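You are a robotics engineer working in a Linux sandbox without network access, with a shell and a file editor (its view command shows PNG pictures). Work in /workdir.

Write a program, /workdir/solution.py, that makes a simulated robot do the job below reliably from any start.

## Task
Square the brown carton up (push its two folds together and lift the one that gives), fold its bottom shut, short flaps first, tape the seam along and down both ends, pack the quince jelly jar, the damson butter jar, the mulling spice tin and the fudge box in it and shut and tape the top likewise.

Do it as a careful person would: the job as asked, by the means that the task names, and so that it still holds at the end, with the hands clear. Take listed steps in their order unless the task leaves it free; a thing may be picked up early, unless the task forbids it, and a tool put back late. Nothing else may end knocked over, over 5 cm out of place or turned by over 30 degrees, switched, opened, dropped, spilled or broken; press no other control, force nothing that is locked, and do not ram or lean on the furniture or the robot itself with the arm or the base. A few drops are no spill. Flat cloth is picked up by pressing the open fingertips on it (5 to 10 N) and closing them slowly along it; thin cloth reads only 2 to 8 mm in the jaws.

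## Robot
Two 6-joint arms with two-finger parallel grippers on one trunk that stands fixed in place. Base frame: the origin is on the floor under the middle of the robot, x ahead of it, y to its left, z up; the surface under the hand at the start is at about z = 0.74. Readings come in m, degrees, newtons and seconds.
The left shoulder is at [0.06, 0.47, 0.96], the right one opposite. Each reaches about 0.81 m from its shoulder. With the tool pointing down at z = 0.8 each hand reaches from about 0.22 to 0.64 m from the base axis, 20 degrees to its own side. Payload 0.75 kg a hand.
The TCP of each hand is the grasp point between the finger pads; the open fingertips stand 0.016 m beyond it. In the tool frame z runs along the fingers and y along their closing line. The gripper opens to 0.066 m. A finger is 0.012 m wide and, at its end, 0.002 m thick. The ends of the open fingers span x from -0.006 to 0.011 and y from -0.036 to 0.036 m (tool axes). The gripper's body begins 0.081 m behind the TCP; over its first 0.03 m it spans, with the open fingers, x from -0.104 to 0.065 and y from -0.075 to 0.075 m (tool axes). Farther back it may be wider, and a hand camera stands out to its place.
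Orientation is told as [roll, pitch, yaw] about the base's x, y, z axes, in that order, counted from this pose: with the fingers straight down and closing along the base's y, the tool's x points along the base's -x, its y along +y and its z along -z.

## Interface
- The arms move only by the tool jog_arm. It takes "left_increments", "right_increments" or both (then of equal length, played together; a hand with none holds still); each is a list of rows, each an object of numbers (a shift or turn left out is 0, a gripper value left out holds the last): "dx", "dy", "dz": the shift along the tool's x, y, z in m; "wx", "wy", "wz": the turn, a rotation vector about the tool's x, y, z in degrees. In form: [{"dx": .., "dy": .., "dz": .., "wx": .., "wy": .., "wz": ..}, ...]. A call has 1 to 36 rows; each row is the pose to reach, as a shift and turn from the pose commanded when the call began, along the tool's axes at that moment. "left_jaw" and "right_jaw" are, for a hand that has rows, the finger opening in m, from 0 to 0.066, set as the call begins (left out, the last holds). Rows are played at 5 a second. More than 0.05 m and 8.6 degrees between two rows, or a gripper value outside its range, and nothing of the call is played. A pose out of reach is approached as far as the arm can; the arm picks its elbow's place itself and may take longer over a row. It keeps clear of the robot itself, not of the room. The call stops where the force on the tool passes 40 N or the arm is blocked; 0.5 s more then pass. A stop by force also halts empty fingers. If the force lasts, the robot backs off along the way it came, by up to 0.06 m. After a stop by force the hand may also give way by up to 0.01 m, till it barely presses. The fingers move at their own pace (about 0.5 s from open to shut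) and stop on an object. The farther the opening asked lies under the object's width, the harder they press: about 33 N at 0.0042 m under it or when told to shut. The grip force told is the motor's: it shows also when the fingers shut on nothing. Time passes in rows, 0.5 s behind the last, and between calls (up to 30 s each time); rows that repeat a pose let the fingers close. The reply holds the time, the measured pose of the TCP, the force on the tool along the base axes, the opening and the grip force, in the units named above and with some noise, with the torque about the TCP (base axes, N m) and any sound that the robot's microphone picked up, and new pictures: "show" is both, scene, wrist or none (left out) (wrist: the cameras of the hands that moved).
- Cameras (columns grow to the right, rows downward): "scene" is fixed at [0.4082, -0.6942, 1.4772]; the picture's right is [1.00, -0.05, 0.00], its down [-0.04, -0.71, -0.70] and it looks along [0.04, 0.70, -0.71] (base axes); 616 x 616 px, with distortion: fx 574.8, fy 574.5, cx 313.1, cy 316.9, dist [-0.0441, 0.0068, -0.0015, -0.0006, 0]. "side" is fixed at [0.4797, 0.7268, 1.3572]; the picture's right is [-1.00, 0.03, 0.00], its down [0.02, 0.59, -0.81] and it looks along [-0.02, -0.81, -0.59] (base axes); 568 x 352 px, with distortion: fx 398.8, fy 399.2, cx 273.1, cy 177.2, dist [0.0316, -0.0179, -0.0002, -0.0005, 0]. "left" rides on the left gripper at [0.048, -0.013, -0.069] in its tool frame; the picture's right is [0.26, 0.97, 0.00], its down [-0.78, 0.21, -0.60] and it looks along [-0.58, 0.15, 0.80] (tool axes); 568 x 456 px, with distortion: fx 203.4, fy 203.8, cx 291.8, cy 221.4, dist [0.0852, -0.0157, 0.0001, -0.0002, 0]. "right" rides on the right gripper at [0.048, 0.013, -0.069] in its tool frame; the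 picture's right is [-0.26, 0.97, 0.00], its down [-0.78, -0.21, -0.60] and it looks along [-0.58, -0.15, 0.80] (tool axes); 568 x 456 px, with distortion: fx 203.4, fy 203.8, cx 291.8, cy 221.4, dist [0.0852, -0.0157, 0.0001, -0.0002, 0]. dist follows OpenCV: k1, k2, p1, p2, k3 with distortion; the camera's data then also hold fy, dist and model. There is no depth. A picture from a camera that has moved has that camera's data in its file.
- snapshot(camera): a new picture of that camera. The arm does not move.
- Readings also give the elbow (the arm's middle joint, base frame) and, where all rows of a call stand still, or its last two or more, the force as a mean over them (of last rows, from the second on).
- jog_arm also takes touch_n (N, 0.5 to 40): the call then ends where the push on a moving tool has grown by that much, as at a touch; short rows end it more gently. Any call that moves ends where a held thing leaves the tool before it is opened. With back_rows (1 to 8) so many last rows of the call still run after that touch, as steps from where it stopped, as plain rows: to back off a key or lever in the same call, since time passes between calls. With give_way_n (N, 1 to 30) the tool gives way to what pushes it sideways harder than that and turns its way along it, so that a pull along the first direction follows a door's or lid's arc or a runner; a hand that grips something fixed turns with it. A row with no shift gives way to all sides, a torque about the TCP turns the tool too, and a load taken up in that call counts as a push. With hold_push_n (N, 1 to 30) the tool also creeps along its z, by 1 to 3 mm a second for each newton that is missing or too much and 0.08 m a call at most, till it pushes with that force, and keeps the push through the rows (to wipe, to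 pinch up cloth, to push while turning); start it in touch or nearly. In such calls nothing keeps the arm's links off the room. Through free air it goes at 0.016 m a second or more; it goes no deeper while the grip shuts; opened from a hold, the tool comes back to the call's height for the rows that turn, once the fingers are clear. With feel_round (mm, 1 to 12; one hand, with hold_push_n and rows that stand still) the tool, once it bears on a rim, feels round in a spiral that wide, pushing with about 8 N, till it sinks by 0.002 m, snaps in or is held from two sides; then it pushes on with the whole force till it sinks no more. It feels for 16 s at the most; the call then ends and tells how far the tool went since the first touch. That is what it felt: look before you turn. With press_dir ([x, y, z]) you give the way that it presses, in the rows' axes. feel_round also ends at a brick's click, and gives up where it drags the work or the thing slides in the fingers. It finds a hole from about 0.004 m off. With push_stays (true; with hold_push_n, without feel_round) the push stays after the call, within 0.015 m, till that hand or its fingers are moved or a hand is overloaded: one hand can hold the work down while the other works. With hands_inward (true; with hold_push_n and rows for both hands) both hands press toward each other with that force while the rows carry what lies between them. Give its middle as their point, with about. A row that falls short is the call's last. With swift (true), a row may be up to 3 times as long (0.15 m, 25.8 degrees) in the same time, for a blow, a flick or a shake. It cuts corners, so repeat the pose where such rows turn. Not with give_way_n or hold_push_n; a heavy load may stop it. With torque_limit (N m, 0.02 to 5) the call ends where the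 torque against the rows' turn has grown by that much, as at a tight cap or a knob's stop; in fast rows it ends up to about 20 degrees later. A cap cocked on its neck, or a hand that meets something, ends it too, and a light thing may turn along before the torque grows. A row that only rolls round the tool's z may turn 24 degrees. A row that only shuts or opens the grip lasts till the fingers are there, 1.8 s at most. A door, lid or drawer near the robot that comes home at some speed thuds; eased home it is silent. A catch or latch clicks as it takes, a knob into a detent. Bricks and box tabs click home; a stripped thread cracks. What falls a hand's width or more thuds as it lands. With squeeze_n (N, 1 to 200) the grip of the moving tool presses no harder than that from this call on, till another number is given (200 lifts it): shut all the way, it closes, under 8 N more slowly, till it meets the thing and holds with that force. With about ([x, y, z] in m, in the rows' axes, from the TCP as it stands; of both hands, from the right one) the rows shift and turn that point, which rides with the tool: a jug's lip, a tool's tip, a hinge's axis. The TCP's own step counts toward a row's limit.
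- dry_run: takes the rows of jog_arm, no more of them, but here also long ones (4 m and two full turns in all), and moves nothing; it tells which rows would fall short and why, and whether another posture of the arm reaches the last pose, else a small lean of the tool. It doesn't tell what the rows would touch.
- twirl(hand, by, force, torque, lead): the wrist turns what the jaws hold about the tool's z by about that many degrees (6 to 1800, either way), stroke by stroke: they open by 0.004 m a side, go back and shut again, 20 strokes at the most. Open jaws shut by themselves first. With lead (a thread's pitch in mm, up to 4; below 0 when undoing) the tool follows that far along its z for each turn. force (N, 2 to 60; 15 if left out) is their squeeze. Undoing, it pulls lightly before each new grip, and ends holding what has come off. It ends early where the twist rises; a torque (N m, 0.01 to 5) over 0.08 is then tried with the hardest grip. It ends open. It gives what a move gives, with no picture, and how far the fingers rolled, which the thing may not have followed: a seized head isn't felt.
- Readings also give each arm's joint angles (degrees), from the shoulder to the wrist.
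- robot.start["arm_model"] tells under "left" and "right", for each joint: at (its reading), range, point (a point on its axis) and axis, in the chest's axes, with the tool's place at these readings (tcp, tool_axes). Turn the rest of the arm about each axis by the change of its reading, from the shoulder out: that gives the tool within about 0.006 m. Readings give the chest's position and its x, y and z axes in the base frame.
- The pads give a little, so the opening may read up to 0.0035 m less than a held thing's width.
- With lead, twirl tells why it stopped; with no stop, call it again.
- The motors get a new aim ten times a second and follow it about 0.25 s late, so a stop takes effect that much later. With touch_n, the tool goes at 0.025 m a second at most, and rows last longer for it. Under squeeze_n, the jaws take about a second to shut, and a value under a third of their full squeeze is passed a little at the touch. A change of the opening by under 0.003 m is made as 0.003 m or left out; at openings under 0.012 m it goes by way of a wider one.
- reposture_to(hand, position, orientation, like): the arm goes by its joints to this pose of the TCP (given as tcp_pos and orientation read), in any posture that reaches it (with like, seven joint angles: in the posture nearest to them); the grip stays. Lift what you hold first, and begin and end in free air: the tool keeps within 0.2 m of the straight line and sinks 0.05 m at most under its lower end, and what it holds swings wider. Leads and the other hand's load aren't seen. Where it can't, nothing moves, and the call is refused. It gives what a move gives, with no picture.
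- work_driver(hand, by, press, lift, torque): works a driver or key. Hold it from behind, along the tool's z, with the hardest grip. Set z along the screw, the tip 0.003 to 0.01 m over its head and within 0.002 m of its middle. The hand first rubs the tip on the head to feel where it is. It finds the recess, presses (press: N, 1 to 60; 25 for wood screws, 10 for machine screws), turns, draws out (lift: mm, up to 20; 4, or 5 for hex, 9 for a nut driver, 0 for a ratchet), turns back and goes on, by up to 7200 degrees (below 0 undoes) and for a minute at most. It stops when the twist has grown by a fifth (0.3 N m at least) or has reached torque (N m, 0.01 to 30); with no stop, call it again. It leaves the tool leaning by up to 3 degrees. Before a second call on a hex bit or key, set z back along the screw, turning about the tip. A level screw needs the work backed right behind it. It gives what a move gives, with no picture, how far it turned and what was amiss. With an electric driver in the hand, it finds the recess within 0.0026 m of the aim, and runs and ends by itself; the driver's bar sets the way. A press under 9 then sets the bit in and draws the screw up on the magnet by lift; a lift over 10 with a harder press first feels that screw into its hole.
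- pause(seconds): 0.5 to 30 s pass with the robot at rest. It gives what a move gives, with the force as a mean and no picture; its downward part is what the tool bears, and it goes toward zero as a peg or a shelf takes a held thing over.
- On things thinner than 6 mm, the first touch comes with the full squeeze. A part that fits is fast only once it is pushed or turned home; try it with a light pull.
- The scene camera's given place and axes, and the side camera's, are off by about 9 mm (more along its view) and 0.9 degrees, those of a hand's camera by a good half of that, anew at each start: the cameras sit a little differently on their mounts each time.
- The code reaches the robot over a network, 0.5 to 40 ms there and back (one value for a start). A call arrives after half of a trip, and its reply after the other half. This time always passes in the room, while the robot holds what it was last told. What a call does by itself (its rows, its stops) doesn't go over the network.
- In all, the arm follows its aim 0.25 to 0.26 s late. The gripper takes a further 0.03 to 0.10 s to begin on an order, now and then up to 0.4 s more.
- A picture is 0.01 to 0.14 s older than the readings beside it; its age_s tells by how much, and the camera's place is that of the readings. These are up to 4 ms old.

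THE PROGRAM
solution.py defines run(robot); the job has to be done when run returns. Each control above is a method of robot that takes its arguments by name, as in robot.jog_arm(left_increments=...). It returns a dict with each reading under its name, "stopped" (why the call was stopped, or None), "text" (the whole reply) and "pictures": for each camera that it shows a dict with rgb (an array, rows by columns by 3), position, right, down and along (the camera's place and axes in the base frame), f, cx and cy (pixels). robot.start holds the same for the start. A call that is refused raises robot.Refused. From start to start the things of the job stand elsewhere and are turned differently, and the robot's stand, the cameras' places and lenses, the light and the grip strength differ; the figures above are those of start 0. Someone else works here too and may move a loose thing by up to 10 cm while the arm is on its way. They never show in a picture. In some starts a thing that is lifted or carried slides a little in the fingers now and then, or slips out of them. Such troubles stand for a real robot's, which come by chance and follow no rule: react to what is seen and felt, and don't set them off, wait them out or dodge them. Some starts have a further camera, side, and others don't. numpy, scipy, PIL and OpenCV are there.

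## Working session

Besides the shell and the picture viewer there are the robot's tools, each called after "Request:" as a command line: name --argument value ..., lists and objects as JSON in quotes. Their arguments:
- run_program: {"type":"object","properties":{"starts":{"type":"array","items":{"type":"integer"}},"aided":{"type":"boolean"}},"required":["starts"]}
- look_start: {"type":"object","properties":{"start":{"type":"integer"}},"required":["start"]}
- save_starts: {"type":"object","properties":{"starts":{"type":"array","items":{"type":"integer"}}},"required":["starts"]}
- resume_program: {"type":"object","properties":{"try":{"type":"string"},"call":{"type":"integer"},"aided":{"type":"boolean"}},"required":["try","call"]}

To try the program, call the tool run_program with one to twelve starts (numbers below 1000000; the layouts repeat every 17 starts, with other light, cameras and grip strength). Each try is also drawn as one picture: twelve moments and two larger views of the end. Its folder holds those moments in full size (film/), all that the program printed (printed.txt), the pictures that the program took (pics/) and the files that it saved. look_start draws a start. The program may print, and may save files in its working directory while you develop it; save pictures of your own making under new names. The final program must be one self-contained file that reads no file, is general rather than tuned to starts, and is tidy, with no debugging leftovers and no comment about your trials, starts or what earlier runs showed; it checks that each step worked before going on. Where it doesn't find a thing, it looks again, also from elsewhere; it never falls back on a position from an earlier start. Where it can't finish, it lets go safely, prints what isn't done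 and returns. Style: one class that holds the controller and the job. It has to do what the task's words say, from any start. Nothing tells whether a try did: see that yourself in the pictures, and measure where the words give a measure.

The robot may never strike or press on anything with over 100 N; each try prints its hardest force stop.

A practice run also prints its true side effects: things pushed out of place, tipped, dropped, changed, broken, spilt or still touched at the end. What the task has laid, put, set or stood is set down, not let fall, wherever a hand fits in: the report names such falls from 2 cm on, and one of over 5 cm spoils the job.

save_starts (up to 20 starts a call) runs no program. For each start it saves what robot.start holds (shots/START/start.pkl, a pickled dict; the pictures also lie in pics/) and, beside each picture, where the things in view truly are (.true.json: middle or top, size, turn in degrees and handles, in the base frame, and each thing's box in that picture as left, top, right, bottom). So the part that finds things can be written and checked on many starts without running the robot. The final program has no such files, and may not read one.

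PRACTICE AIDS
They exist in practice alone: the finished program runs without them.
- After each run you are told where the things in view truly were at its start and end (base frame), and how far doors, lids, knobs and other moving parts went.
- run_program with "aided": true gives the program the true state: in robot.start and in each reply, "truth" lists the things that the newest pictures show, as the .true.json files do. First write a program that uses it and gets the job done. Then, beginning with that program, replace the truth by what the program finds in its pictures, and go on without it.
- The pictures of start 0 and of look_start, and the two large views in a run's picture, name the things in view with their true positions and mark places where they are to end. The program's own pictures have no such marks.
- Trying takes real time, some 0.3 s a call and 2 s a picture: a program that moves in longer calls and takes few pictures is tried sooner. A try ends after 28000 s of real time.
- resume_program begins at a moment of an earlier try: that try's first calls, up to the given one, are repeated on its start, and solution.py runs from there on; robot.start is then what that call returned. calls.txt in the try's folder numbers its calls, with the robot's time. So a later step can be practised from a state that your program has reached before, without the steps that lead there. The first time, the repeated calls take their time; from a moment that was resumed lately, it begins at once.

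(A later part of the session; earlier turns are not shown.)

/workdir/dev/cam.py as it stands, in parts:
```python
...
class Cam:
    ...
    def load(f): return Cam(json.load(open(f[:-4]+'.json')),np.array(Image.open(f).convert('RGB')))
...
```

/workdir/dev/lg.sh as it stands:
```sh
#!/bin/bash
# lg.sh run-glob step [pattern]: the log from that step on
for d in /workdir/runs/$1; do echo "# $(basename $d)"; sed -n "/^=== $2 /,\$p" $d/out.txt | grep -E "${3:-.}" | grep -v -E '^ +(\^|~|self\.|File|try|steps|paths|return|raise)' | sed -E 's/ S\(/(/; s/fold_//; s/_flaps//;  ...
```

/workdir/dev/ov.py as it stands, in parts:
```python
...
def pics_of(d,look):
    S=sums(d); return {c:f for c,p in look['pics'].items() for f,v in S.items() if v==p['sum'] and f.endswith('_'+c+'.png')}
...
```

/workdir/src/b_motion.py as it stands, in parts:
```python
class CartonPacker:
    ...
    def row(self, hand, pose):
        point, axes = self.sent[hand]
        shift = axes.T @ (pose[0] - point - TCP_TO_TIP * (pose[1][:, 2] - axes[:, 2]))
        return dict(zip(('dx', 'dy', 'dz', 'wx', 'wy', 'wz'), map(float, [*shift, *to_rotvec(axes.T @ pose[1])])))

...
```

```bash
cd /workdir/src; sed -n 330,600p d_job.py; cat w_dev.py
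```

```text
        self.retry(self.take_gun, 'right')
        self.move(right=[self.gun_pose(0.13, 0.06, 14, -0.14), self.gun_pose(0.143, 0.045, 14)], swing=True)
        for _ in range(2):
            self.see_roller(0.143, 0.045, 14)
            self.move(right=self.gun_pose(0.143, 0.045, 14))

    def lay_tape(self):
        """One stroke up the far wall, along the seam and down the near wall, where the blade cuts it."""
        gun = self.gun_pose
        self.move(right=gun(0.143, -0.055, 14), step=0.02)
        self.move(right=gun(0.097, -0.055, 14), step=0.01)
        self.move(right=[gun(0.097, -0.005, 12), gun(0.1, 0.012, 10), gun(0.095, 0.014, 10), gun(0.085, 0, 10),
                         gun(0.05, -0.004, 10)], step=0.008)
        self.see_roller(0.05, 0.015, 10, pressed=True)
        axes = aim(self.turn - 70, 55)
        self.move(left=(self.at(-0.04, 0, 0.05), aim(self.turn, 50)))
        self.move(left=[(self.at(-0.08, 0.07, 0.06), aim(self.turn - 30, 30)), (self.at(0, 0.06, 0.04), axes)], swing=True)
        self.move(left=[(self.at(0, 0.052, 0.004), axes), (self.at(-0.003, 0.063, -0.028), axes)], left_jaw=0.04, step=0.018)
        self.move(right=gun(-0.02, -0.008, 10), step=0.012)
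        self.move(right=gun(-0.1, -0.008, 12), step=0.012)
        press = self.lag('right')[2]
        for a in np.arange(-0.112, -0.16, -0.008):
            self.move(right=gun(a, -0.008, 14))
            if self.lag('right')[2] < press - 0.005:
                break
        self.move(right=[gun(-0.122, -0.009, 30), gun(-0.106, -0.008, 48), gun(-0.101, -0.012, 66), gun(-0.101, -0.06, 68)],
                  step=0.006)
        self.move(right=gun(-0.103, -0.06, 52))
        self.move(right=gun(-0.112, -0.06, 42))
        self.move(right=gun(-0.16, -0.04, 35), step=0.012)
        self.move(right=[gun(-0.16, 0.07, 35), gun(-0.02, 0.08, 15, -0.17)],
                  left=[raised(self.goal['left'], 0.09), self.lookout('left')])
        self.see_tape()

    # ---------------------------------------------------------------- turning over and packing

    def clamp(self, hand, gap, h, pitch, spin, roll=0.0):
        """The pose of a hand at a long wall, `gap` off it, rolled about the line between the hands."""
        side = 1 if hand == 'left' else -1
        axes = from_rotvec(rot_z(self.turn)[:, 1] * roll) @ aim(self.turn - 90 * side, 90 - pitch, spin)
        return self.at(0, side * (0.0785 + gap), h), axes

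    def both(self, poses_of):
        return {hand: poses_of(hand) for hand in HANDS}

    def squeeze(self, lag):
        """Steps the hands toward each other till they are held off by the lag; gives their goals' gap to the walls."""
        across = rot_z(self.turn)[:, 1]
        for _ in range(10):
            self.move(left=(self.goal['left'][0] - 0.004 * across, self.goal['left'][1]),
                      right=(self.goal['right'][0] + 0.004 * across, self.goal['right'][1]))
            held_off = (self.lag('left') - self.lag('right')) @ across
            if held_off > lag or (held_off > lag / 2 and -across @ self.reading['right_wrist_force'] > 11):
                return (self.goal['left'][0] - self.goal['right'][0]) @ across / 2 - 0.0785
        raise RuntimeError('the carton is not between the hands')

    def carry(self, place, turn, poses_of, parts):
        """Moves the carton between the hands to a place; poses_of(hand, part of the way) tells how they hold it."""
        centre, start, poses = self.centre, self.turn, {hand: [] for hand in HANDS}
        for part in np.linspace(0, 1, parts + 1)[1:]:
            self.centre, self.turn = centre + (place - centre) * part, start + (turn - start) * part
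            for hand in HANDS:
                poses[hand].append(poses_of(hand, part))
        self.move(**poses)

    def turn_over(self):
        self.move(right=self.lookout('right'), swing=True)
        self.see_standing_carton()
        self.slide_to_lane()
        self.roll_over()
        self.move(left=(self.at(0, 0.25, 0.16), aim(-90, 35)), swing=True)

    def slide_to_lane(self):
        """Slides the carton to where level hands keep clear of the goods and the gun, and turns it straight."""
        self.move(**self.both(lambda hand: self.clamp(hand, 0.05, 0.04, 45, 180)), left_jaw=OPEN, right_jaw=OPEN, swing=True)
        self.see_standing_carton(close=True)
        self.move(**self.both(lambda hand: [self.clamp(hand, gap, -0.045, 40, 180) for gap in (0.03, 0.008)]))
        gap = self.squeeze(0.006)
        least, most = self.gun[0][1] + 0.33, self.nearest_goods() - 0.34
        lane = np.clip(self.centre[1], least, most) if least < most else (least + most) / 2
        self.carry(self.centre, 0, lambda hand, part: self.clamp(hand, gap, -0.045, 40, 180), 5)
        lane = max(lane, 0.22 - np.sqrt(0.585 ** 2 - (self.centre[0] - SHOULDER['left'][0]) ** 2))
        self.carry(vec(self.centre[0], lane), 0, lambda hand, part: self.clamp(hand, gap, -0.045, 40 - 15 * part ** 2, 180), 8)
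        self.move(**self.both(lambda hand: self.clamp(hand, 0.014, -0.045, 25, 180)))

    def roll_over(self):
        """Only the pads grip card, so the hands lie almost level while they clamp the carton and roll it."""
        def pose(hand, h, pitch, roll=0.0):
            return self.clamp(hand, gap, h, pitch, 180, 6 - roll)

        self.see_standing_carton(close=True)
        gap, h = 0.007, -0.055
        self.move(**self.both(lambda hand: pose(hand, h, 10)), left_jaw=0.04, right_jaw=0.04)
        gap = self.squeeze(0.016)
        top, low = 0.94 - self.rim, TABLE + 0.003 - h - self.rim
        self.carry(vec(self.turning_x, self.centre[1]), 0,
                   lambda hand, part: pose(hand, h + (top - h) * part ** 0.6, 10 - 5 * part), 8)
        self.carry(self.centre, 0, lambda hand, part: pose(hand, top, 5 - 10 * part, 180 * part), 32)
        self.carry(self.centre, 0, lambda hand, part: pose(hand, top + (low - top) * part, -5 - 9 * part, 180), 12)
        self.rim, gap = RIM_UPRIGHT, 0.004
        self.move(**self.both(lambda hand: pose(hand, -0.035, -25, 180)), step=0.008)
        self.move(**self.both(lambda hand: [self.clamp(hand, 0.035, -0.02, 40, 0), self.clamp(hand, 0.08, 0.1, 50, 0)]),
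                  left_jaw=OPEN, right_jaw=OPEN)
        self.see_standing_carton(close=True)

    def spread_flaps(self):
        """Bends both long flaps outward at once, to make room for the hand."""
        def inside(hand, angle, height=0.0):
            side = 1 if hand == 'left' else -1
            axes = lean(self.turn - 90 * side, np.interp(angle, (0, 60), (24, 4)), aim(self.turn, 0))
            return self.on_flap(LEFT if side > 0 else RIGHT, -angle, 0.052) + vec(0, 0, height) + 0.033 * side * axes[:, 1], axes

        self.shift_sideways(-0.142, 1)
        self.move(**self.both(lambda hand: inside(hand, -15, 0.06)), left_jaw=OPEN, right_jaw=OPEN, swing=True)
        self.see_standing_carton(close=True)
        self.move(**self.both(lambda hand: [inside(hand, -15, 0.06), inside(hand, -15)]
                              + [inside(hand, angle) for angle in sweep(0, 112, 8)]))
        self.move(**self.both(lambda hand: [inside(hand, 80), inside(hand, 50, 0.02), inside(hand, 40, 0.09)]))
        self.move(left=(self.at(0, 0.22, 0.2), aim(-90, 25)), right=self.clamp('right', 0.1, 0.12, 45, 0), swing=True)
        self.see_standing_carton()

    def shift_sideways(self, least, most):
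        """Pushes the upright carton left, or hooks it right, with the right hand's open fingers at its right wall."""
        if least <= self.centre[1] <= most:
            return
        pushing = self.centre[1] < least
        way_in = ((0.1, 0.02, 35), (0.075, -0.02, 30), (0.012, -0.045, 27)) if pushing else ((-0.03, 0.06, 70), (-0.03, -0.022, 75))
        self.move(right=[self.clamp('right', *pose, 0) for pose in way_in], right_jaw=OPEN)
        self.turn, self.centre = 0, vec(self.centre[0], least + 0.008 if pushing else most - 0.008)
        self.move(right=self.clamp('right', 0 if pushing else -0.004, *way_in[-1][1:], 0), step=0.014)
        self.move(right=[self.clamp('right', *pose, 0) for pose in way_in[::-1] + ((0.1, 0.12, 45),)])
        self.see_standing_carton()

    def nearest_goods(self):
        return min(place[1] for place, _ in self.goods.values())

    def grasp_pose(self, name, azimuth, tilt, height=0.0):
        return vec(*self.goods[name][0], BOARD + GOODS[name][1] - GRIP_DEPTH[name] + height), aim(azimuth, tilt)

    def pick(self, name, tilt):
        azimuth = self.choose_azimuth(name, tilt)
        self.shift_sideways(-1, self.goods[name][0][1] - 0.21)
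        self.move(left=self.grasp_pose(name, azimuth, tilt, 0.13), left_jaw=OPEN, swing=True)
        self.find_goods()
        self.move(left=self.grasp_pose(name, azimuth, tilt, 0.06))
        self.find_goods()
        self.move(left=[self.grasp_pose(name, azimuth, tilt, 0.04), self.grasp_pose(name, azimuth, tilt)], step=0.015)
        self.take('left', name, 0.036, 0.06, hold=4, squeeze_n=12 if name == 'fudge box' else 200)
        self.move(left=self.grasp_pose(name, azimuth, tilt, 0.2 - GOODS[name][1]))

    def choose_azimuth(self, name, tilt):
        place, yaw = self.goods[name]
        toward = np.degrees(np.arctan2(*(place - SHOULDER['left'][:2])[::-1]))
        others = [other[0] - place for key, other in self.goods.items() if key != name]
        if name == 'fudge box':
            options = [yaw - 90, yaw + 90]
        elif others:
            nearest = min(others, key=np.linalg.norm)
            options = np.degrees(np.arctan2(nearest[1], nearest[0])) + np.arange(45, 360, 90)
        else:
            options = [toward]
        return min(options, key=lambda azimuth: abs((azimuth - toward + 180) % 360 - 180))

    def place(self, name, a, b, azimuth, tilt, tip=0.0):
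        def pose(a, b, lift):
            axes = lean(self.turn, tip * np.clip((0.14 - lift) / 0.05, 0, 1), aim(self.turn + azimuth, tilt))
            height = FLOOR - self.rim + GOODS[name][1] - GRIP_DEPTH[name] + 0.026 * sin(tip) + lift
            return self.at(a, b, height), lean(self.turn - 90, np.interp(lift, (0.02, 0.1), (0, 10)), axes)

        lane = SHOULDER['left'][1] - np.sqrt(0.595 ** 2 - (self.centre[0] - 0.06) ** 2)
        self.shift_sideways(lane - 0.008, lane + 0.012)
        self.move(left=pose(0, 0.14, 0.165), swing=True)
        self.see_standing_carton()
        self.move(left=[pose(a * 0.3, 0.06, 0.145), pose(a * 0.6, b * 0.4 + 0.01, 0.105), pose(a, b, 0.05)], step=0.02)
        self.move(left=pose(a, b, 0.004), step=0.012)
        self.release('left', 0.063)
        self.move(left=[pose(a, b, 0.05), pose(a * 0.6, b * 0.4 + 0.01, 0.105), pose(a * 0.3, 0.06, 0.145), pose(0, 0.14, 0.165)])
        self.see_standing_carton()
        del self.goods[name]

    def pack_fudge(self):
        self.retry(lambda: self.pick('fudge box', 11), 'left')
        self.place('fudge box', 0.055, -0.018, -90, 11, 22)

    def pack_tin(self):
        self.retry(lambda: self.pick('spice tin', 15), 'left')
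        self.place('spice tin', -0.005, -0.035, -90, 15)

    def pack_quince(self):
        self.retry(lambda: self.pick('quince jar', 3), 'left')
        self.place('quince jar', -0.005, 0.032, -90, 3)

    def pack_damson(self):
        self.retry(lambda: self.pick('damson jar', 10), 'left')
        self.place('damson jar', -0.066, 0.0, -180, 10)

    def slide_to_top_place(self):
        """Tows the carton by the inside of its far right corner to where its top can be taped; it turns as it trails."""
        def corner(inset, h):
            return self.at(0.102 - inset, inset - 0.068, h), aim(self.turn + 20, 18, -20)

        self.move(right=corner(0.025, 0.09), right_jaw=0.0, left=(self.at(-0.03, 0.22, 0.18), aim(-70, 35)), swing=True)
        self.see_standing_carton(close=True)
        self.move(right=[corner(0.02, 0.04), corner(0.015, -0.025), corner(0, -0.025)])
        self.centre, self.turn = self.top_place
        self.move(right=corner(-0.004, -0.025), step=0.012)
        self.move(right=[corner(0.015, -0.025), corner(0.025, 0.1)])
        self.raise_long_flaps()

    def raise_long_flaps(self):
        axes = {'left': aim(-100, 60), 'right': aim(80, 60)}

        def beside(hand, gap, h):
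            return self.clamp(hand, gap, h, 0, 0)[0], axes[hand]

        def push(hand, angle):
            return self.on_flap(LEFT if hand == 'left' else RIGHT, angle, 0.06), axes[hand]

        self.move(**self.both(lambda hand: beside(hand, 0.1, 0.11)), left_jaw=0.02, right_jaw=0.02, swing=True)
        self.see_standing_carton(close=True)
        self.move(**self.both(lambda hand: [beside(hand, 0.1, 0.008)] + [push(hand, angle) for angle in sweep(-68, 28)]))
        self.move(**self.both(lambda hand: [push(hand, -15), beside(hand, 0.06, 0.12)]))

    def finish(self):
        self.move(right=self.lookout('right'), swing=True)
        self.see_tape()

    def steps(self):
        taping = [('fetch the tape gun', self.fetch_gun), ('lay the tape', self.lay_tape), ('put the gun back', self.put_gun_back)]
        return [('find the things', self.survey), ('square the carton up', self.square_up),
                ('stand it bottom up', self.stand_up), ('fold the bottom shut', self.shut_flaps), *taping,
                ('turn it over', self.turn_over),
                ('spread the top flaps', self.spread_flaps), ('pack the fudge box', self.pack_fudge),
                ('pack the tin', self.pack_tin), ('pack the quince jar', self.pack_quince),
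                ('pack the damson jar', self.pack_damson), ('slide the carton', self.slide_to_top_place),
                ('fold the top shut', self.shut_flaps), *taping, ('finish', self.finish)]


GRIP_DEPTH = {'fudge box': 0.014, 'spice tin': 0.014, 'quince jar': 0.018, 'damson jar': 0.018}


# ======================================================================== development wrapper
import glob, os, pickle, time, traceback


def rpy_of(axes):
    return Rotation.from_matrix(axes @ TOOL_DOWN).as_euler('xyz', degrees=True)


def true_standing(T):
    c = T['brown carton']; A = (c['yaw'] + 90) % 180 - 90; P = {'front': np.array(c['centre'][:2])}
    for k in ('left', 'right', 'back'):
        for n, f in ((k + ' wall', 'centre'), (k + ' bottom flap', 'pivot'), (k + ' top flap', 'pivot')):
            if n in T: P[k] = np.array(T[n][f][:2]); break
    if 'back' in P: m = (P['front'] + P['back']) / 2
    elif 'left' in P and 'right' in P: m = (P['left'] + P['right']) / 2
    else: m = np.array(T['inside']['top'][:2])
    d = rot_z(-A)[:2, :2] @ (P['front'] - m); skew = np.degrees(np.arctan(d[0] / d[1]))
    flaps = {}
    for n, t in T.items():
        if 'flap' in n and t['pivot'][2] > c['centre'][2]:
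            d = rot_z(-A)[:2, :2] @ (np.array(t['pivot'][:2]) - m)
            flaps[(FAR if d[0] > 0 else NEAR) if n.split()[0] in ('left', 'right') else (LEFT if d[1] > 0 else RIGHT)] = t['now']
    return m, A, skew, flaps


def true_opening(T):
    return T['left wall']['now'] if 'left wall' in T else T['right wall']['now'] if 'right wall' in T else 180 - T['back wall']['now'] if 'back wall' in T else np.nan


def true_roller(T, centre, turn, rim):
    t = T.get('red tape gun')
    if not t or 'handles' not in t: return None
    M = rot_z(turn); d = M.T @ (vec(*t['handles'][0]) - vec(*t['centre'])); c = M.T @ (vec(*t['centre']) - vec(*centre, rim))
    lam = np.degrees(np.arctan2(-d[0], d[2]) - np.arctan2(.0165, .093)); side = t['tilt'] - 90
    z = -.1415 * cos(lam) - .05 * sin(lam)
    return c + vec(.1415 * sin(lam) - .05 * cos(lam), -z * sin(side), z * cos(side)), lam, side


TRUE_NAME = {'fudge box': 'fudge box', 'spice tin': 'mulling spice tin', 'quince jar': 'quince jelly jar', 'damson jar': 'damson butter jar'}


class Logged(CartonPacker):
    KEEP = ('robot', 'out', 'log', 'reading', 'began', 'looks', 'T')

    def __init__(self, robot):
        self.n = 0; self.out = open('out.txt', 'w'); self.log = []; self.looks = []; self.began = time.time(); self.T = {}; self.first = 0
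        self.note_truth(robot.start)
        super().__init__(robot)
        if robot.start['time'] > 0:
            key = self.key(robot.start)
            best = (1e9,)
            for f in sorted(glob.glob('/workdir/runs/*/states.pkl'))[::-1]:
                for k, v in pickle.load(open(f, 'rb')).items():
                    d = np.abs(np.subtract(k, key)); d = max(d[0] * 0.002, d[1:].max())
                    if d < best[0]: best = (d, f, v)
            if best[0] > 0.006: raise SystemExit('no state for ' + str(key))
            self.__dict__.update(best[2]); self.say('resumed', best[:2], self.first)

    @staticmethod
    def key(r): return (round(r['time'], 1), *r['left_tcp_pos'], *r['right_tcp_pos'])

    def say(self, *a): print(*a, file=self.out, flush=True)

    def note_truth(self, reply):
        if 'truth' in reply: self.T = {t['name'].replace('brown carton ', ''): t for t in reply['truth']}

    def truth_text(self):
        T, o = self.T, ''
        if 'brown carton' in T:
            c = T['brown carton']
            if 60 < c['tilt'] < 120:
                try:
                    m, A, sk, fl = true_standing(T)
                    o += f"S({m[0]*1000:.0f},{m[1]*1000:.0f},{c['centre'][2]*1000:.0f}) A{A:.0f} t{c['tilt']} sk{sk:.0f} " + ' '.join('FLNR'[k] + f'{v:.0f}' for k, v in sorted(fl.items()))
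                except Exception: o += 'S?'
            else: o += f"C({c['centre'][0]*1000:.0f},{c['centre'][1]*1000:.0f},{c['centre'][2]*1000:.0f}) y{c['yaw']:.0f} t{c['tilt']} th{true_opening(T):.0f}"
        return o

    def call(self, control, **arguments):
        reply = super().call(control, **arguments); self.n += 1; self.note_truth(reply)
        self.log.append(dict(n=self.n, control=control, L={k: v for k, v in reply.items() if k != 'pictures'}))
        if control == 'jog_arm': self.pending = [h for h in HANDS if h + '_increments' in arguments]
        return reply

    def move(self, *a, **k):
        import sys
        f = sys._getframe(1)
        while f.f_code.co_name in ('move', 'grip', 'feel', 'take', 'release', 'after_stop', 'carry', 'drag'): f = f.f_back
        n = len(self.sounds)
        try: super().move(*a, **k)
        finally:
            L = self.reading; s = f"[{self.n}] {f.f_code.co_name}:{f.f_lineno} t={L['time']} {self.truth_text()}"
            for h in HANDS:
                if k.get(h) is not None: s += f" |{h[0]} e={np.round(self.lag(h)*1000).astype(int)} F={np.round(L[h+'_wrist_force']).astype(int)} w={L[h+'_grip_width']*1000:.0f}"
            if self.sounds[n:]: s += ' HEARD ' + ','.join(self.sounds[n:])
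            if L.get('stopped'): s += ' STOP ' + L['stopped'][:90]
            self.say(s + self.extra())
            self.log[-1]['goal'] = dict(self.goal); self.log[-1]['at'] = (f.f_code.co_name, f.f_lineno)

    def extra(self):
        s = ''
        if getattr(self, 'gun_error', None) is not None and self.T.get('red tape gun', {}).get('tilt', 0) > 65:
            r = true_roller(self.T, self.centre, self.turn, self.rim)
            if r: s += f" roller{np.round(r[0]*1000).astype(int)} l{r[1]:.0f} s{r[2]}"
        elif self.T.get('red tape gun', {}).get('tilt', 0) > 1: t = self.T['red tape gun']; s += f" G{t['centre']} y{t['yaw']} t{t['tilt']}"
        for k, n in TRUE_NAME.items():
            t = self.T.get(n)
            if t and (t['foot_top_z'][0] > .7495 or t['tilt'] > 1): s += f" {k[:3]}{np.round(np.array(t['centre'])*1000).astype(int)}t{t['tilt']}"
        return s

    def work(self):
        S = {}; steps = self.steps()
        try:
            for i in range(self.first, min(len(steps), LAST + 1)):
                self.first = i
                if self.n:
                    S[self.key(self.reading)] = pickle.loads(pickle.dumps({k: v for k, v in self.__dict__.items() if k not in self.KEEP}))
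                    pickle.dump(S, open('states.pkl', 'wb'))
                self.say(f'=== {i} {steps[i][0]} call={self.n} t={self.reading["time"]} W={time.time()-self.began:.0f}')
                steps[i][1]()
            self.say('=== END', self.reading['time'])
        except Exception:
            self.say('=== FAILED', traceback.format_exc()[-900:])
            if 'Fake' in str(self.robot): raise
            for c in self.robot.start['pictures']: self.call('snapshot', camera=c)
        finally:
            pickle.dump(self.log, open('log.pkl', 'wb')); pickle.dump(self.looks, open('looks.pkl', 'wb'))


class Aided(Logged):
    """Perception by the true state; takes the pictures for later work on the eyes."""

    def shoot(self, tag, *cams):
        import sys
        f = sys._getframe(2); T = {}; pics = {}
        for c in cams:
            if c == 'side' and not self.has_side: continue
            r = self.call('snapshot', camera=c); T.update(self.T)
            p = r['pictures'][c]; pics[c] = {k: v for k, v in p.items() if k != 'rgb'}
            if 'rgb' in p: pics[c]['sum'] = int(p['rgb'].sum())
        self.T = T
        self.looks.append(dict(tag=tag, at=(f.f_code.co_name, f.f_lineno), step=self.first, n=self.n, T=T, pics=pics, L={k: v for k, v in self.reading.items() if k not in ('pictures', 'truth')},
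                               goal=dict(self.goal), sense=dict(self.sense), belief={k: pickle.loads(pickle.dumps(getattr(self, k, None))) for k in ('centre', 'turn', 'rim', 'opening', 'flaps', 'skew', 'goods', 'gun')}))
        return T

    def init_sight(self):
        super().init_sight(); self.has_side = 'side' in self.robot.start['pictures']; self.packed = set()

    def find_flat_carton(self): self.see_lying_carton()

    def see_lying_carton(self, close=False):
        T = self.shoot('lying', 'left', 'right', 'side', 'scene'); c = T['brown carton']
        self.centre, self.turn, self.opening = np.array(c['centre'][:2]), c['yaw'] + 90, true_opening(T)

    def see_standing_carton(self, close=False):
        T = self.shoot('standing', 'left', 'right', 'side', 'scene')
        self.centre, self.turn, self.skew, flaps = true_standing(T)
        for k, v in flaps.items(): self.flaps[k] = v
        self.say('   see', self.truth_text(), self.inside_text())

    def inside_text(self):
        s = ''
        for k, n in TRUE_NAME.items():
            t = self.T.get(n)
            if t:
                d = rot_z(-self.turn) @ (vec(*t['centre']) - vec(*self.centre, FLOOR))
                if abs(d[0]) < .12 and abs(d[1]) < .08: s += f" {k[:3]}{np.round(d*1000).astype(int)}t{t['tilt']}"
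        return s

    def find_goods(self):
        T = self.shoot('goods', 'left', 'scene')
        for k, n in TRUE_NAME.items():
            if n in T and (k in self.goods or self.first == 0): self.goods[k] = (np.array(T[n]['centre'][:2]), T[n]['yaw'])

    def find_gun(self):
        T = self.shoot('gun', 'right', 'scene')
        if 'red tape gun' in T: t = T['red tape gun']; self.gun = (np.array(t['centre']), t['yaw']); self.say('   gun', t['centre'], t['yaw'], t['tilt'])

    def see_roller(self, a, h, tilt, pressed=False):
        T = self.shoot('roller', 'left', 'right', 'side', 'scene'); r = true_roller(T, self.centre, self.turn, self.rim)
        if r is None or 'Fake' in str(self.robot): return
        off, dl, ds = self.gun_error
        if pressed: self.gun_error = off + vec(0, r[0][1], 0), dl, ds + r[2]
        else:
            (p, R), (g, G) = self.pose('right'), self.goal['right']
            slack = rot_z(-self.turn) @ (p + R @ G.T @ (self.at(a, 0, h) - g) - self.at(a, 0, h))
            self.gun_error = off + r[0] - vec(a, 0, h) - slack, dl + r[1] - tilt, ds + r[2]
        self.say('   gun_error', np.round(self.gun_error[0] * 1000), np.round(self.gun_error[1:]))

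    def see_tape(self): self.shoot('tape', 'left', 'right', 'side', 'scene')


LAST = 99


def run(robot):
    Aided(robot).work()
```

```bash
cd /workdir; W=175 dev/lg.sh "059_start0" 13; W=175 dev/lg.sh "059_start1" 13 | tail -22;  W=175 dev/lg.sh "059_start11" 14 | tail -14
```

```text
# 059_start0
=== 13 slide the carton call=324 W=1831
[325] slide_to_top_place:841(382,-30,792) A-1 t90 sk-1 F0 L-56 N0 R-55 |l e=[0 0 -2] F=[10 -7 4] w=64 |r e=[-1 3 2] F=[-10 -14 -2] w=0
 see(382,-30,792) A-1 t90 sk-1 F0 L-56 N0 R-55 fud[61 -16 17]t0 spi[-3 -35 21]t0 qui[-5 30 32]t0 dam[-61 1 35]t0
[330] slide_to_top_place:843(388,-36,792) A-3 t90 sk-1 F0 L-56 N0 R-54 |r e=[-4 5 6] F=[0 3 6] w=0
[331] slide_to_top_place:845(409,-140,792) A-43 t90 sk-1 F-1 L-56 N0 R-54 |r e=[2 5 4] F=[9 10 -3] w=0
[332] slide_to_top_place:846(409,-141,792) A-43 t90 sk-1 F-2 L-56 N0 R-54 |r e=[2 2 -4] F=[1 0 -7] w=0
[333] raise_long:858(409,-141,792) A-43 t90 sk-1 F-2 L-56 N0 R-54 |l e=[2 1 1] F=[-16 8 0] w=20 |r e=[3 0 -2] F=[10 2 -2] w=20
 see(409,-141,792) A-43 t90 sk-1 F-2 L-56 N0 R-54 fud[60 -16 17]t0 spi[-4 -35 21]t0 qui[-5 31 32]t0 dam[-62 1 35]t0
[338] raise_long:860(409,-140,792) A-43 t90 sk-1 F-2 L34 N0 R36 |l e=[8 5 1] F=[1 5 1] w=19 |r e=[0 1 0] F=[-9 -7 4] w=20
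[339] raise_long:861(409,-140,792) A-43 t90 sk-1 F-2 L7 N0 R7 |l e=[1 -1 -8] F=[-7 5 -7] w=20 |r e=[1 0 -1] F=[11 5 -4] w=20
=== 14 fold the top shut call=339 W=1908
 see(409,-140,792) A-43 t90 sk-1 F-2 L7 N0 R7 fud[61 -16 17]t0 spi[-4 -36 21]t0 qui[-5 30 32]t0 dam[-61 1 35]t0
[344] short:527(409,-140,792) A-43 t90 sk-1 F-2 L7 N0 R7 |l e=[2 -2 -2] F=[4 -13 -5] w=40 |r e=[-1 1 -1] F=[0 -1 4] w=66
 see(409,-140,792) A-43 t90 sk-1 F-2 L7 N0 R7 fud[61 -16 17]t0 qui[-5 30 32]t0 dam[-61 1 35]t0
[349] short:530(394,-124,792) A-43 t90 sk-1 F1 L7 N0 R7 |l e=[0 0 0] F=[-3 5 0] w=40 |r e=[0 0 0] F=[-4 -6 0] w=61 STOP stopped in row 16 (right hand): the force on the tool p
=== FAILED 
 left=(self.at(-0.135, 0, -0.01), left_axes), step=0.02)
RuntimeError: the right arm was blocked
# 059_start1
=== 13 slide the carton call=308 W=1773
[309] slide_to_top_place:841(333,-54,792) A1 t90 sk2 F0 L-56 N0 R-55 |l e=[1 -1 -3] F=[9 -11 3] w=63 |r e=[0 0 0] F=[-9 -12 -1] w=0
 see(333,-54,792) A1 t90 sk2 F0 L-56 N0 R-55 fud[66 -4 17]t0 spi[0 -27 21]t0 qui[-6 34 32]t0 dam[-68 16 35]t0
[314] slide_to_top_place:843(334,-55,792) A1 t90 sk1 F-2 L-56 N0 R-55 |r e=[-3 7 3] F=[1 9 6] w=0
[315] slide_to_top_place:845(378,-141,792) A-29 t90 sk2 F-4 L-56 N0 R-55 |r e=[0 6 2] F=[11 11 -3] w=0
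[316] slide_to_top_place:846(378,-142,792) A-30 t90 sk1 F-1 L-56 N0 R-55 |r e=[-1 0 -3] F=[-1 -2 -8] w=0
[317] raise_long:858(378,-142,792) A-30 t90 sk1 F-1 L-56 N0 R-55 |l e=[0 1 0] F=[-18 9 0] w=20 |r e=[0 0 -1] F=[11 0 -1] w=20
 see(378,-142,792) A-30 t90 sk1 F-1 L-56 N0 R-55 fud[66 -5 17]t0 spi[-1 -28 21]t0 qui[-7 34 32]t0 dam[-68 16 35]t0
[322] raise_long:860(378,-142,792) A-30 t90 sk1 F-1 L28 N0 R35 |l e=[6 4 1] F=[-14 18 3] w=20 |r e=[0 -1 -2] F=[-11 -9 3] w=20
[323] raise_long:861(378,-142,792) A-30 t90 sk1 F-1 L6 N0 R7 |l e=[-1 0 -6] F=[-2 0 -7] w=20 |r e=[0 2 -3] F=[10 3 -3] w=20
=== 14 fold the top shut call=323 W=1844
 see(378,-142,792) A-30 t90 sk1 F-1 L6 N0 R7 fud[66 -5 17]t0 spi[-1 -28 21]t0 qui[-7 34 32]t0 dam[-68 16 35]t0
[328] short:527(378,-142,792) A-30 t90 sk1 F-1 L6 N0 R7 |l e=[0 0 -5] F=[1 -16 -6] w=40 |r e=[0 1 0] F=[1 -1 5] w=66
 see(378,-142,792) A-30 t90 sk1 F-1 L6 N0 R7 fud[66 -5 17]t0 spi[-1 -28 21]t0 dam[-68 16 35]t0
[333] short:530(361,-135,792) A-31 t90 sk1 F2 L6 N0 R7 |l e=[0 0 0] F=[0 -3 0] w=40 |r e=[0 0 0] F=[-1 -4 0] w=65 STOP stopped in row 16 (right hand): the force on the tool pa
=== FAILED 
 left=(self.at(-0.135, 0, -0.01), left_axes), step=0.02)
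RuntimeError: the right arm was blocked
# 059_start11
=== 14 fold the top shut call=330 W=1915
 see(381,-146,794) A-30 t91 sk-2 F-1 L6 N0 R7 fud[64 -8 18]t1 spi[-5 -28 21]t1 qui[-5 39 32]t1 dam[-70 11 36]t1
[335] short:527(381,-146,794) A-30 t91 sk-2 F-1 L6 N0 R7 |l e=[0 -1 -3] F=[1 -16 -4] w=40 |r e=[-1 1 1] F=[2 2 6] w=66
 see(381,-146,794) A-30 t91 sk-2 F-1 L6 N0 R7 fud[64 -8 18]t1 spi[-5 -28 21]t1 qui[-5 39 32]t1 dam[-70 11 36]t1
[340] short:530(366,-135,794) A-30 t91 sk-1 F2 L6 N0 R7 |l e=[0 0 0] F=[0 -2 0] w=40 |r e=[0 0 0] F=[-4 -5 0] w=62 STOP stopped in row 16 (right hand): the force on the tool p
=== FAILED 
 left=(self.at(-0.135, 0, -0.01), left_axes), step=0.02)
RuntimeError: the right arm was blocked
```

```bash
cd /workdir; W=175 dev/lg.sh "059_start5" 3; W=175 dev/lg.sh "059_start15" 3; W=175 dev/lg.sh "059_start3" 1 'raise_walls|see|===|shut|short'
```

```text
# 059_start5
=== 3 fold the bottom shut call=91 W=485
 see(364,-98,866) A-20 t90 sk0 F0 L1 N0 R0 
[96] short:527(364,-98,866) A-20 t90 sk0 F0 L1 N0 R0 |l e=[-2 0 0] F=[-2 -16 0] w=40 |r e=[-1 2 0] F=[-16 -15 -6] w=66
 see(364,-98,866) A-20 t90 sk0 F0 L1 N0 R0 
[101] short:530(344,-88,866) A-23 t90 sk2 F104 L-2 N0 R0 |l e=[-1 -1 0] F=[-3 12 3] w=40 |r e=[4 0 8] F=[16 13 7] w=65
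[102] short:532(358,-103,866) A-17 t90 sk2 F100 L-1 N114 R0 |l e=[3 -1 8] F=[2 -6 8] w=40
[103] short:533(352,-100,866) A-16 t90 sk2 F56 L-1 N113 R0 |r e=[2 2 -1] F=[17 16 5] w=66
[104] short:534(350,-102,866) A-16 t90 sk3 F107 L-1 N114 R-6 |r e=[1 4 5] F=[8 10 4] w=66
[105] short:536(349,-103,866) A-16 t90 sk3 F107 L-2 N78 R-5 |l e=[0 -2 -4] F=[0 -18 -1] w=40
[106] twist_left_flap:547(349,-104,866) A-16 t90 sk3 F107 L-2 N78 R-5 |l e=[0 -1 -2] F=[0 -14 -6] w=50
 see(349,-104,866) A-16 t90 sk3 F107 L-2 N78 R-5 
[111] twist_left_flap:550(352,-106,866) A-18 t90 sk3 F107 L0 N78 R-4 |l e=[-2 -2 -1] F=[-3 14 2] w=50
[112] twist_left_flap:551(351,-96,866) A-23 t90 sk-2 F107 L-4 N74 R-10 |l e=[-2 -5 0] F=[-2 10 2] w=5
[113] twist_left_flap:552(346,-128,862) A-18 t88 sk3 F107 L22 N76 R-2 |l e=[-3 -5 36] F=[-4 25 21] w=22
[114] right_flap:564(346,-128,862) A-18 t88 sk3 F107 L24 N77 R-2 |r e=[0 1 -3] F=[-1 0 -8] w=66
[115] right_flap:565(346,-128,863) A-18 t89 sk3 F107 L27 N78 R-2 |r e=[1 1 0] F=[1 2 5] w=66
 see(346,-128,863) A-18 t89 sk3 F107 L27 N78 R-2 
[121] right_flap:568(380,-97,866) A-4 t90 sk2 F97 L31 N80 R0 |l e=[12 4 32] F=[3 -1 14] w=15
[121] right_flap:568(380,-97,866) A-4 t90 sk2 F97 L31 N80 R0 |r e=[3 -3 0] F=[8 -3 -4] w=65
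=== FAILED Traceback (most recent call last):
RuntimeError: the right arm was blocked
# 059_start15
=== 3 fold the bottom shut call=86 W=476
 see(375,-110,866) A-19 t90 sk-2 F0 L0 N0 R0 
[91] short:527(375,-110,866) A-19 t90 sk-2 F0 L0 N0 R0 |l e=[-1 0 -3] F=[-2 -16 -1] w=40 |r e=[-1 1 0] F=[-14 -13 -5] w=66
 see(375,-110,866) A-19 t90 sk-2 F0 L0 N0 R0 
[96] short:530(355,-104,866) A-19 t90 sk2 F108 L-2 N0 R0 |l e=[-2 -1 0] F=[-3 11 3] w=40 |r e=[4 -1 6] F=[17 12 5] w=65
[97] short:532(384,-125,866) A-18 t90 sk2 F102 L-2 N77 R0 |l e=[-16 -12 21] F=[-8 -5 16] w=40
[98] short:533(385,-124,866) A-18 t90 sk2 F60 L-1 N102 R0 |r e=[1 0 -2] F=[18 15 4] w=66
[99] short:534(384,-127,866) A-18 t90 sk2 F74 L-1 N110 R-2 |r e=[-3 4 1] F=[7 12 6] w=65
[100] short:536(384,-126,866) A-18 t90 sk2 F74 L-1 N110 R-3 |l e=[1 0 -5] F=[0 -17 -2] w=40
[101] twist_left_flap:547(384,-126,866) A-18 t90 sk1 F74 L-1 N110 R-3 |l e=[-1 -1 -4] F=[-1 -13 -6] w=50
 see(384,-126,866) A-18 t90 sk1 F74 L-1 N110 R-3 
[106] twist_left_flap:550(384,-126,866) A-18 t90 sk1 F74 L-1 N110 R-3 |l e=[-1 0 0] F=[-3 14 4] w=50
[107] twist_left_flap:551(384,-134,866) A-17 t90 sk1 F73 L2 N110 R-1 |l e=[2 0 0] F=[-2 11 4] w=3
[108] twist_left_flap:552(382,-166,863) A-12 t89 sk-2 F73 L19 N111 R-1 |l e=[1 -1 34] F=[-4 22 17] w=21
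[109] right_flap:564(381,-167,863) A-12 t88 sk-3 F74 L20 N111 R-1 |r e=[-1 1 -3] F=[0 0 -7] w=66
[110] right_flap:565(381,-166,863) A-12 t89 sk-3 F75 L21 N111 R-1 |r e=[1 -1 1] F=[0 -1 7] w=66
 see(381,-166,863) A-12 t89 sk-3 F75 L22 N111 R-1 
[116] right_flap:568(404,-139,867) A-1 t89 sk-2 F76 L24 N111 R-1 |l e=[9 4 33] F=[1 2 11] w=19
[116] right_flap:568(404,-139,867) A-1 t89 sk-2 F76 L24 N111 R-1 |r e=[2 -4 -1] F=[9 -4 -1] w=65
=== FAILED Traceback (most recent call last):
RuntimeError: the right arm was blocked
# 059_start3
=== 1 square the carton up call=12 W=31
[45] raise_walls:456 C(402,-145,745) y-87 t2 th68 |l e=[0 5 -9] F=[0 1 -9] w=0 |r e=[2 -3 1] F=[-9 -7 1] w=0
[46] raise_walls:456 C(404,-189,757) y-86 t8 th87 |l e=[0 2 -9] F=[11 -14 -12] w=0 |r e=[3 -4 5] F=[-9 -10 5] w=0
[47] raise_walls:456 C(404,-186,742) y-86 t0 th113 |l e=[0 0 -4] F=[9 -12 -10] w=0 |r e=[0 9 15] F=[2 10 13] w=0
[48] raise_walls:458 C(407,-195,742) y-85 t0 th121 |l e=[0 -1 -4] F=[10 -13 -11] w=0 |r e=[3 5 15] F=[4 6 8] w=0
[49] raise_walls:463 C(404,-218,742) y-86 t0 th59 |l e=[1 0 0] F=[-8 10 6] w=0 |r e=[2 2 7] F=[4 2 2] w=0
=== 2 stand it bottom up call=55 W=293
 see(344,-93,866) A-21 t90 sk27 F0 L-5 N0 R0 
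=== 3 fold the bottom shut call=83 W=499
 see(384,-118,866) A-14 t90 sk13 F0 L-10 N0 R0 
[88] short:527(384,-118,866) A-14 t90 sk13 F0 L-10 N0 R0 |l e=[0 0 1] F=[-1 -3 5] w=40 |r e=[-2 2 1] F=[-14 -12 -5] w=66
 see(384,-118,866) A-14 t90 sk13 F0 L-10 N0 R0 
[93] short:530(342,-145,866) A5 t90 sk25 F38 L-17 N0 R0 |l e=[-2 -1 1] F=[-4 15 1] w=40 |r e=[16 -5 30] F=[22 9 20] w=64
[94] short:532(340,-165,866) A17 t90 sk37 F32 L-27 N6 R-2 |l e=[3 -5 31] F=[2 -13 20] w=40
[96] short:533(333,-165,871) A16 t93 sk48 F23 L-28 N7 R-3 |l e=[4 -5 28] F=[3 -14 12] w=40
[96] short:533(333,-165,871) A16 t93 sk48 F23 L-28 N7 R-3 |r e=[1 0 -1] F=[-13 -10 -2] w=66
=== FAILED File "solution.py", line 1000, in work
```

```bash
cd /workdir; cat dev/ov.py dev/cam.py; python3 -c "
import pickle
L=pickle.load(open('runs/059_start0/looks.pkl','rb'))
for i,l in enumerate(L): print(i,l['tag'],l['at'],l['step'],l['n'],list(l['pics']))
l=L[12]
for k,v in l['T'].items(): print(v)
print(l['pics']['left'])
" | cut -c1-330; ls runs/059_start0 runs/059_start0/pics | head -20; du -sh runs
```

```text
"overlay the read arm on a scene/side picture"
import sys,pickle,glob,numpy as np,cv2
from cam import *
import geo
from scipy.spatial.transform import Rotation as R
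from PIL import Image
import os
def sums(d):
    if not os.path.exists(d+'/sums.pkl'):
        pickle.dump({f:int(np.array(Image.open(f).convert('RGB')).sum()) for f in sorted(glob.glob(d+'/pics/*.png'))},open(d+'/sums.pkl','wb'))
    return pickle.load(open(d+'/sums.pkl','rb'))
def pics_of(d,look):
    S=sums(d); return {c:f for c,p in look['pics'].items() for f,v in S.items() if v==p['sum'] and f.endswith('_'+c+'.png')}
if __name__=='__main__':
    ims=[]
    for spec in sys.argv[1:]:
        run,name,idx,cam=spec.split(':'); d='/workdir/runs/'+run
        l=[l for l in pickle.load(open(d+'/looks.pkl','rb')) if l['at'][0]==name][int(idx)]
        c=Cam.load(pics_of(d,l)[cam]); im=cv2.resize(np.uint8(255*(c.rgb/255.)**.55),None,fx=3,fy=3,interpolation=cv2.INTER_CUBIC); r=l['L']
        for h in ('left','right'):
            A=R.from_euler('xyz',r[h+'_orientation'],degrees=True).as_matrix()@np.diag([-1,1,-1.])
            P=r[h+'_tcp_pos']+geo.hand(r[h+'_grip_width'])@A.T
            for u in c.px(np.r_[P,[r[h+'_elbow']],[r[h+'_tcp_pos']-.2*A[:,2]]]):
                if np.isfinite(u).all(): cv2.circle(im,tuple(int(x) for x in u*3+1),2,(0,255,0),-1)
        u=(c.px(np.array(r['right_tcp_pos'])+[0,0,.05])*3).astype(int); im=np.pad(im,((400,400),(400,400),(0,0)))
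        ims.append(im[u[1]+50:u[1]+750,u[0]+50:u[0]+750])
    Image.fromarray(np.hstack(ims)).save('/tmp/m.png')
import numpy as np, json, cv2
from PIL import Image, ImageDraw
class Cam:
    def __init__(s,d,rgb=None):
        s.p=np.array(d['position'],float); M=np.array([d['right'],d['down'],d['along']],float)
        u,_,vt=np.linalg.svd(M); s.M=u@vt
        s.K=np.array([[d['f'],0,d['cx']],[0,d.get('fy',d['f']),d['cy']],[0,0,1.]]); s.D=np.array(d.get('dist',[0]*5),float)
        s.rgb=d.get('rgb') if rgb is None else rgb
    @staticmethod
    def load(f): return Cam(json.load(open(f[:-4]+'.json')),np.array(Image.open(f).convert('RGB')))
    def px(s,P):
        P=np.asarray(P,float); q=(P-s.p)@s.M.T; z=np.where(q[...,2]>1e-3,q[...,2],np.nan); x=q[...,0]/z; y=q[...,1]/z
        r=x*x+y*y; r=np.where(r<4.5,r,np.nan); k1,k2,p1,p2,k3=s.D; g=1+k1*r+k2*r*r+k3*r**3
        return np.stack([s.K[0,0]*(x*g+2*p1*x*y+p2*(r+2*x*x))+s.K[0,2],s.K[1,1]*(y*g+p1*(r+2*y*y)+2*p2*x*y)+s.K[1,2]],-1)
    def ray(s,uv):
        n=cv2.undistortPointsIter(np.asarray(uv,float).reshape(-1,1,2),s.K,s.D,None,None,(3,30,1e-7)).reshape(-1,2)
        return np.c_[n,np.ones(len(n))]@s.M
    def on(s,uv,z):
        d=s.ray(uv); return s.p+d*((z-s.p[2])/d[:,2])[:,None]
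    def plan(s,o,a,b,na,nb,res):
        "picture of the plane o+i*a+j*b; columns along a, rows along b"
        I,J=np.meshgrid(np.arange(na),np.arange(nb)); P=np.asarray(o)+I[...,None]*res*np.asarray(a)+J[...,None]*res*np.asarray(b)
        m=np.nan_to_num(s.px(P),nan=-9).astype(np.float32); return cv2.remap(s.rgb,m[...,0],m[...,1],cv2.INTER_CUBIC)
0 lying ('find_flat_carton', 1029) 0 7 ['left', 'right', 'side', 'scene']
1 goods ('survey', 353) 0 10 ['left', 'scene']
2 gun ('survey', 354) 0 12 ['right', 'scene']
3 lying ('centre_carton', 378) 1 25 ['left', 'right', 'side', 'scene']
4 lying ('push_folds', 403) 1 30 ['left', 'right', 'side', 'scene']
5 lying ('square_up', 388) 1 61 ['left', 'right', 'side', 'scene']
6 lying ('stand_up', 472) 2 66 ['left', 'right', 'side', 'scene']
7 standing ('stand_up', 491) 2 80 ['left', 'right', 'side', 'scene']
8 standing ('shut_flaps', 506) 3 90 ['left', 'right', 'side', 'scene']
9 standing ('fold_short_flaps', 529) 3 95 ['left', 'right', 'side', 'scene']
10 standing ('twist_left_flap', 548) 3 105 ['left', 'right', 'side', 'scene']
11 standing ('fold_right_flap', 567) 3 114 ['left', 'right', 'side', 'scene']
12 standing ('hold_seam', 583) 3 123 ['left', 'right', 'side', 'scene']
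13 standing ('hold_seam', 589) 3 130 ['left', 'right', 'side', 'scene']
14 gun ('take_gun', 619) 4 134 ['right', 'scene']
15 roller ('fetch_gun', 643) 4 146 ['left', 'right', 'side', 'scene']
16 roller ('fetch_gun', 643) 4 151 ['left', 'right', 'side', 'scene']
17 roller ('lay_tape', 653) 5 159 ['left', 'right', 'side', 'scene']
18 tape ('lay_tape', 672) 5 176 ['left', 'right', 'side', 'scene']
19 gun ('put_gun_back', 637) 6 183 ['right', 'scene']
20 standing ('turn_over', 707) 7 189 ['left', 'right', 'side', 'scene']
21 standing ('slide_to_lane', 715) 7 194 ['left', 'right', 'side', 'scene']
22 standing ('roll_over', 730) 7 203 ['left', 'right', 'side', 'scene']
23 standing ('roll_over', 743) 7 216 ['left', 'right', 'side', 'scene']
24 standing ('spread_flaps', 754) 8 222 ['left', 'right', 'side', 'scene']
25 standing ('spread_flaps', 759) 8 229 ['left', 'right', 'side', 'scene']
26 goods ('pick', 783) 9 232 ['left', 'scene']
27 goods ('pick', 785) 9 235 ['left', 'scene']
28 standing ('shift_sideways', 771) 9 245 ['left', 'right', 'side', 'scene']
29 standing ('place', 812) 9 250 ['left', 'right', 'side', 'scene']
30 standing ('place', 817) 9 258 ['left', 'right', 'side', 'scene']
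31 goods ('pick', 783) 10 261 ['left', 'scene']
32 goods ('pick', 785) 10 264 ['left', 'scene']
33 standing ('place', 812) 10 272 ['left', 'right', 'side', 'scene']
34 standing ('place', 817) 10 280 ['left', 'right', 'side', 'scene']
35 goods ('pick', 783) 11 283 ['left', 'scene']
36 goods ('pick', 785) 11 286 ['left', 'scene']
37 standing ('place', 812) 11 294 ['left', 'right', 'side', 'scene']
38 standing ('place', 817) 11 302 ['left', 'right', 'side', 'scene']
39 goods ('pick', 783) 12 305 ['left', 'scene']
40 goods ('pick', 785) 12 308 ['left', 'scene']
41 standing ('place', 812) 12 316 ['left', 'right', 'side', 'scene']
42 standing ('place', 817) 12 324 ['left', 'right', 'side', 'scene']
43 standing ('slide_to_top_place', 842) 13 329 ['left', 'right', 'side', 'scene']
44 standing ('raise_long_flaps', 859) 13 337 ['left', 'right', 'side', 'scene']
45 standing ('shut_flaps', 506) 14 343 ['left', 'right', 'side', 'scene']
46 standing ('fold_short_flaps', 529) 14 348 ['left', 'right', 'side', 'scene']
{'name': 'brown carton', 'centre': [0.39, -0.208, 0.866], 'size': [0.22, 0.101, 0.004], 'yaw': -13.0, 'tilt': 90, 'foot_top_z': [0.816, 0.917]}
{'name': 'quince jelly jar', 'centre': [0.616, 0.315, 0.784], 'size': [0.054, 0.054, 0.072], 'yaw': -86.0, 'tilt': 0, 'foot_top_z': [0.748, 0.82]}
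{'name': 'brown carton inside', 'top': [0.406, -0.133, 0.911], 'size': [0.208, 0.138], 'yaw': -13.0}
{'name': 'damson butter jar', 'centre': [0.614, 0.225, 0.784], 'size': [0.054, 0.054, 0.072], 'yaw': -86.0, 'tilt': 0, 'foot_top_z': [0.748, 0.82]}
{'name': 'mulling spice tin', 'centre': [0.516, 0.318, 0.773], 'size': [0.052, 0.052, 0.05], 'yaw': -100.0, 'tilt': 0, 'foot_top_z': [0.748, 0.798]}
{'name': 'fudge box', 'centre': [0.514, 0.228, 0.766], 'size': [0.052, 0.078, 0.036], 'yaw': -89.0, 'tilt': 0, 'foot_top_z': [0.748, 0.784]}
{'name': 'brown carton front bottom flap', 'centre': [0.398, -0.17, 0.917], 'handles': [[0.37, -0.134, 0.917]], 'moves': 'turns', 'axis': [-0.98, 0.22, 0.0], 'pivot': [0.39, -0.208, 0.917], 'now': 90.3, 'shut_open': [90.0, 0.0]}
{'name': 'brown carton right bottom flap', 'centre': [0.48, -0.148, 0.913], 'handles': [[0.445, -0.165, 0.913]], 'moves': 'turns', 'axis': [-0.24, -0.97, 0.0], 'pivot': [0.517, -0.158, 0.913], 'now': 90.0, 'shut_open': [90.0, 0.0]}
{'name': 'brown carton right wall', 'centre': [0.517, -0.157, 0.866], 'moves': 'turns', 'axis': [0.0, 0.0, 1.0], 'pivot': [0.497, -0.23, 0.866], 'now': 88.7, 'shut_open': [90.0, 0.0]}
{'name': 'brown carton back bottom flap', 'centre': [0.421, -0.083, 0.946], 'handles': [[0.452, -0.109, 0.969]], 'moves': 'turns', 'axis': [0.98, -0.22, 0.0], 'pivot': [0.426, -0.058, 0.917], 'now': 40.2, 'shut_open': [90.0, 0.0]}
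{'name': 'brown carton left bottom flap', 'centre': [0.336, -0.118, 0.913], 'handles': [[0.371, -0.102, 0.913]], 'moves': 'turns', 'axis': [0.24, 0.97, 0.0], 'pivot': [0.299, -0.109, 0.913], 'now': 90.0, 'shut_open': [90.0, 0.0]}
{'name': 'brown carton back wall', 'centre': [0.426, -0.058, 0.866], 'moves': 'turns', 'axis': [0.0, 0.0, 1.0], 'pivot': [0.533, -0.084, 0.866], 'now': 91.3, 'shut_open': [90.0, 0.0]}
{'name': 'brown carton front top flap', 'centre': [0.39, -0.205, 0.778], 'handles': [[0.391, -0.204, 0.748]], 'moves': 'turns', 'axis': [0.98, -0.22, 0.0], 'pivot': [0.39, -0.208, 0.816], 'now': 3.4, 'shut_open': [90.0, 0.0]}
{'name': 'brown carton right top flap', 'centre': [0.517, -0.158, 0.781], 'handles': [[0.517, -0.157, 0.752]], 'moves': 'turns', 'axis': [0.24, 0.97, 0.0], 'pivot': [0.517, -0.158, 0.82], 'now': -0.0, 'shut_open': [90.0, 0.0]}
{'name': 'brown carton left wall', 'centre': [0.299, -0.109, 0.866], 'moves': 'turns', 'axis': [0.0, 0.0, 1.0], 'pivot': [0.319, -0.036, 0.866], 'now': 88.7, 'shut_open': [90.0, 0.0]}
{'name': 'brown carton back top flap', 'centre': [0.426, -0.058, 0.778], 'handles': [[0.427, -0.057, 0.748]], 'moves': 'turns', 'axis': [-0.98, 0.22, 0.0], 'pivot': [0.426, -0.058, 0.816], 'now': -0.9, 'shut_open': [90.0, 0.0]}
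{'position': array([ 0.1887, -0.0644,  1.0388]), 'right': array([ 0.0552,  0.9803, -0.1899]), 'down': array([0.0873, 0.1847, 0.9789]), 'along': array([ 0.9946, -0.0706, -0.0754]), 'f': 203.4, 'cx': 291.8, 'cy': 221.4, 'fy': 203.8, 'dist': array([ 0.0852, -0.0157,  0.0001, -0.0002,  0.    ]), 'model': 'radial', 'age_s': 0.031, 's
runs/059_start0:
calls.txt
film
film.png
log.pkl
looks.pkl
out.txt
pics
printed.txt
solution.py
states.pkl

runs/059_start0/pics:
000_left.json
000_left.png
000_right.json
000_right.png
000_scene.json
000_scene.png
000_side.json
2.3G	runs
```

```bash
cd /workdir/dev; cat > lk.py <<'E'
"lk.py run idx,idx cams [w] : montage of looks"
import sys,pickle,numpy as np,cv2
from ov import pics_of
from PIL import Image
rows=[]
w=int(sys.argv[4]) if len(sys.argv)>4 else 480
for run in sys.argv[1].split(','):
  d='/workdir/runs/'+run; L=pickle.load(open(d+'/looks.pkl','rb'))
  for i in sys.argv[2].split(','):
    l=L[int(i)]; P=pics_of(d,l); row=[]
    for c in sys.argv[3].split(','):
        im=np.array(Image.open(P[c]).convert('RGB')) if c in P else np.zeros((456,568,3),np.uint8)
        h=int(w*456/568); s=min(w/im.shape[1],h/im.shape[0]); im=cv2.resize(im,None,fx=s,fy=s,interpolation=cv2.INTER_AREA)
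        o=np.zeros((h,w,3),np.uint8); o[:im.shape[0],:im.shape[1]]=im[:h,:w]; cv2.putText(o,f"{i} {l['at'][0]} {c}",(3,14),0,.45,(255,255,0),1); row.append(o)
    rows.append(np.hstack(row))
Image.fromarray(np.vstack(rows)).save('/tmp/m.png')
E
python3 lk.py 059_start0 0,4,5,6 left,right,scene,side 440
```

```text
(no output)
```

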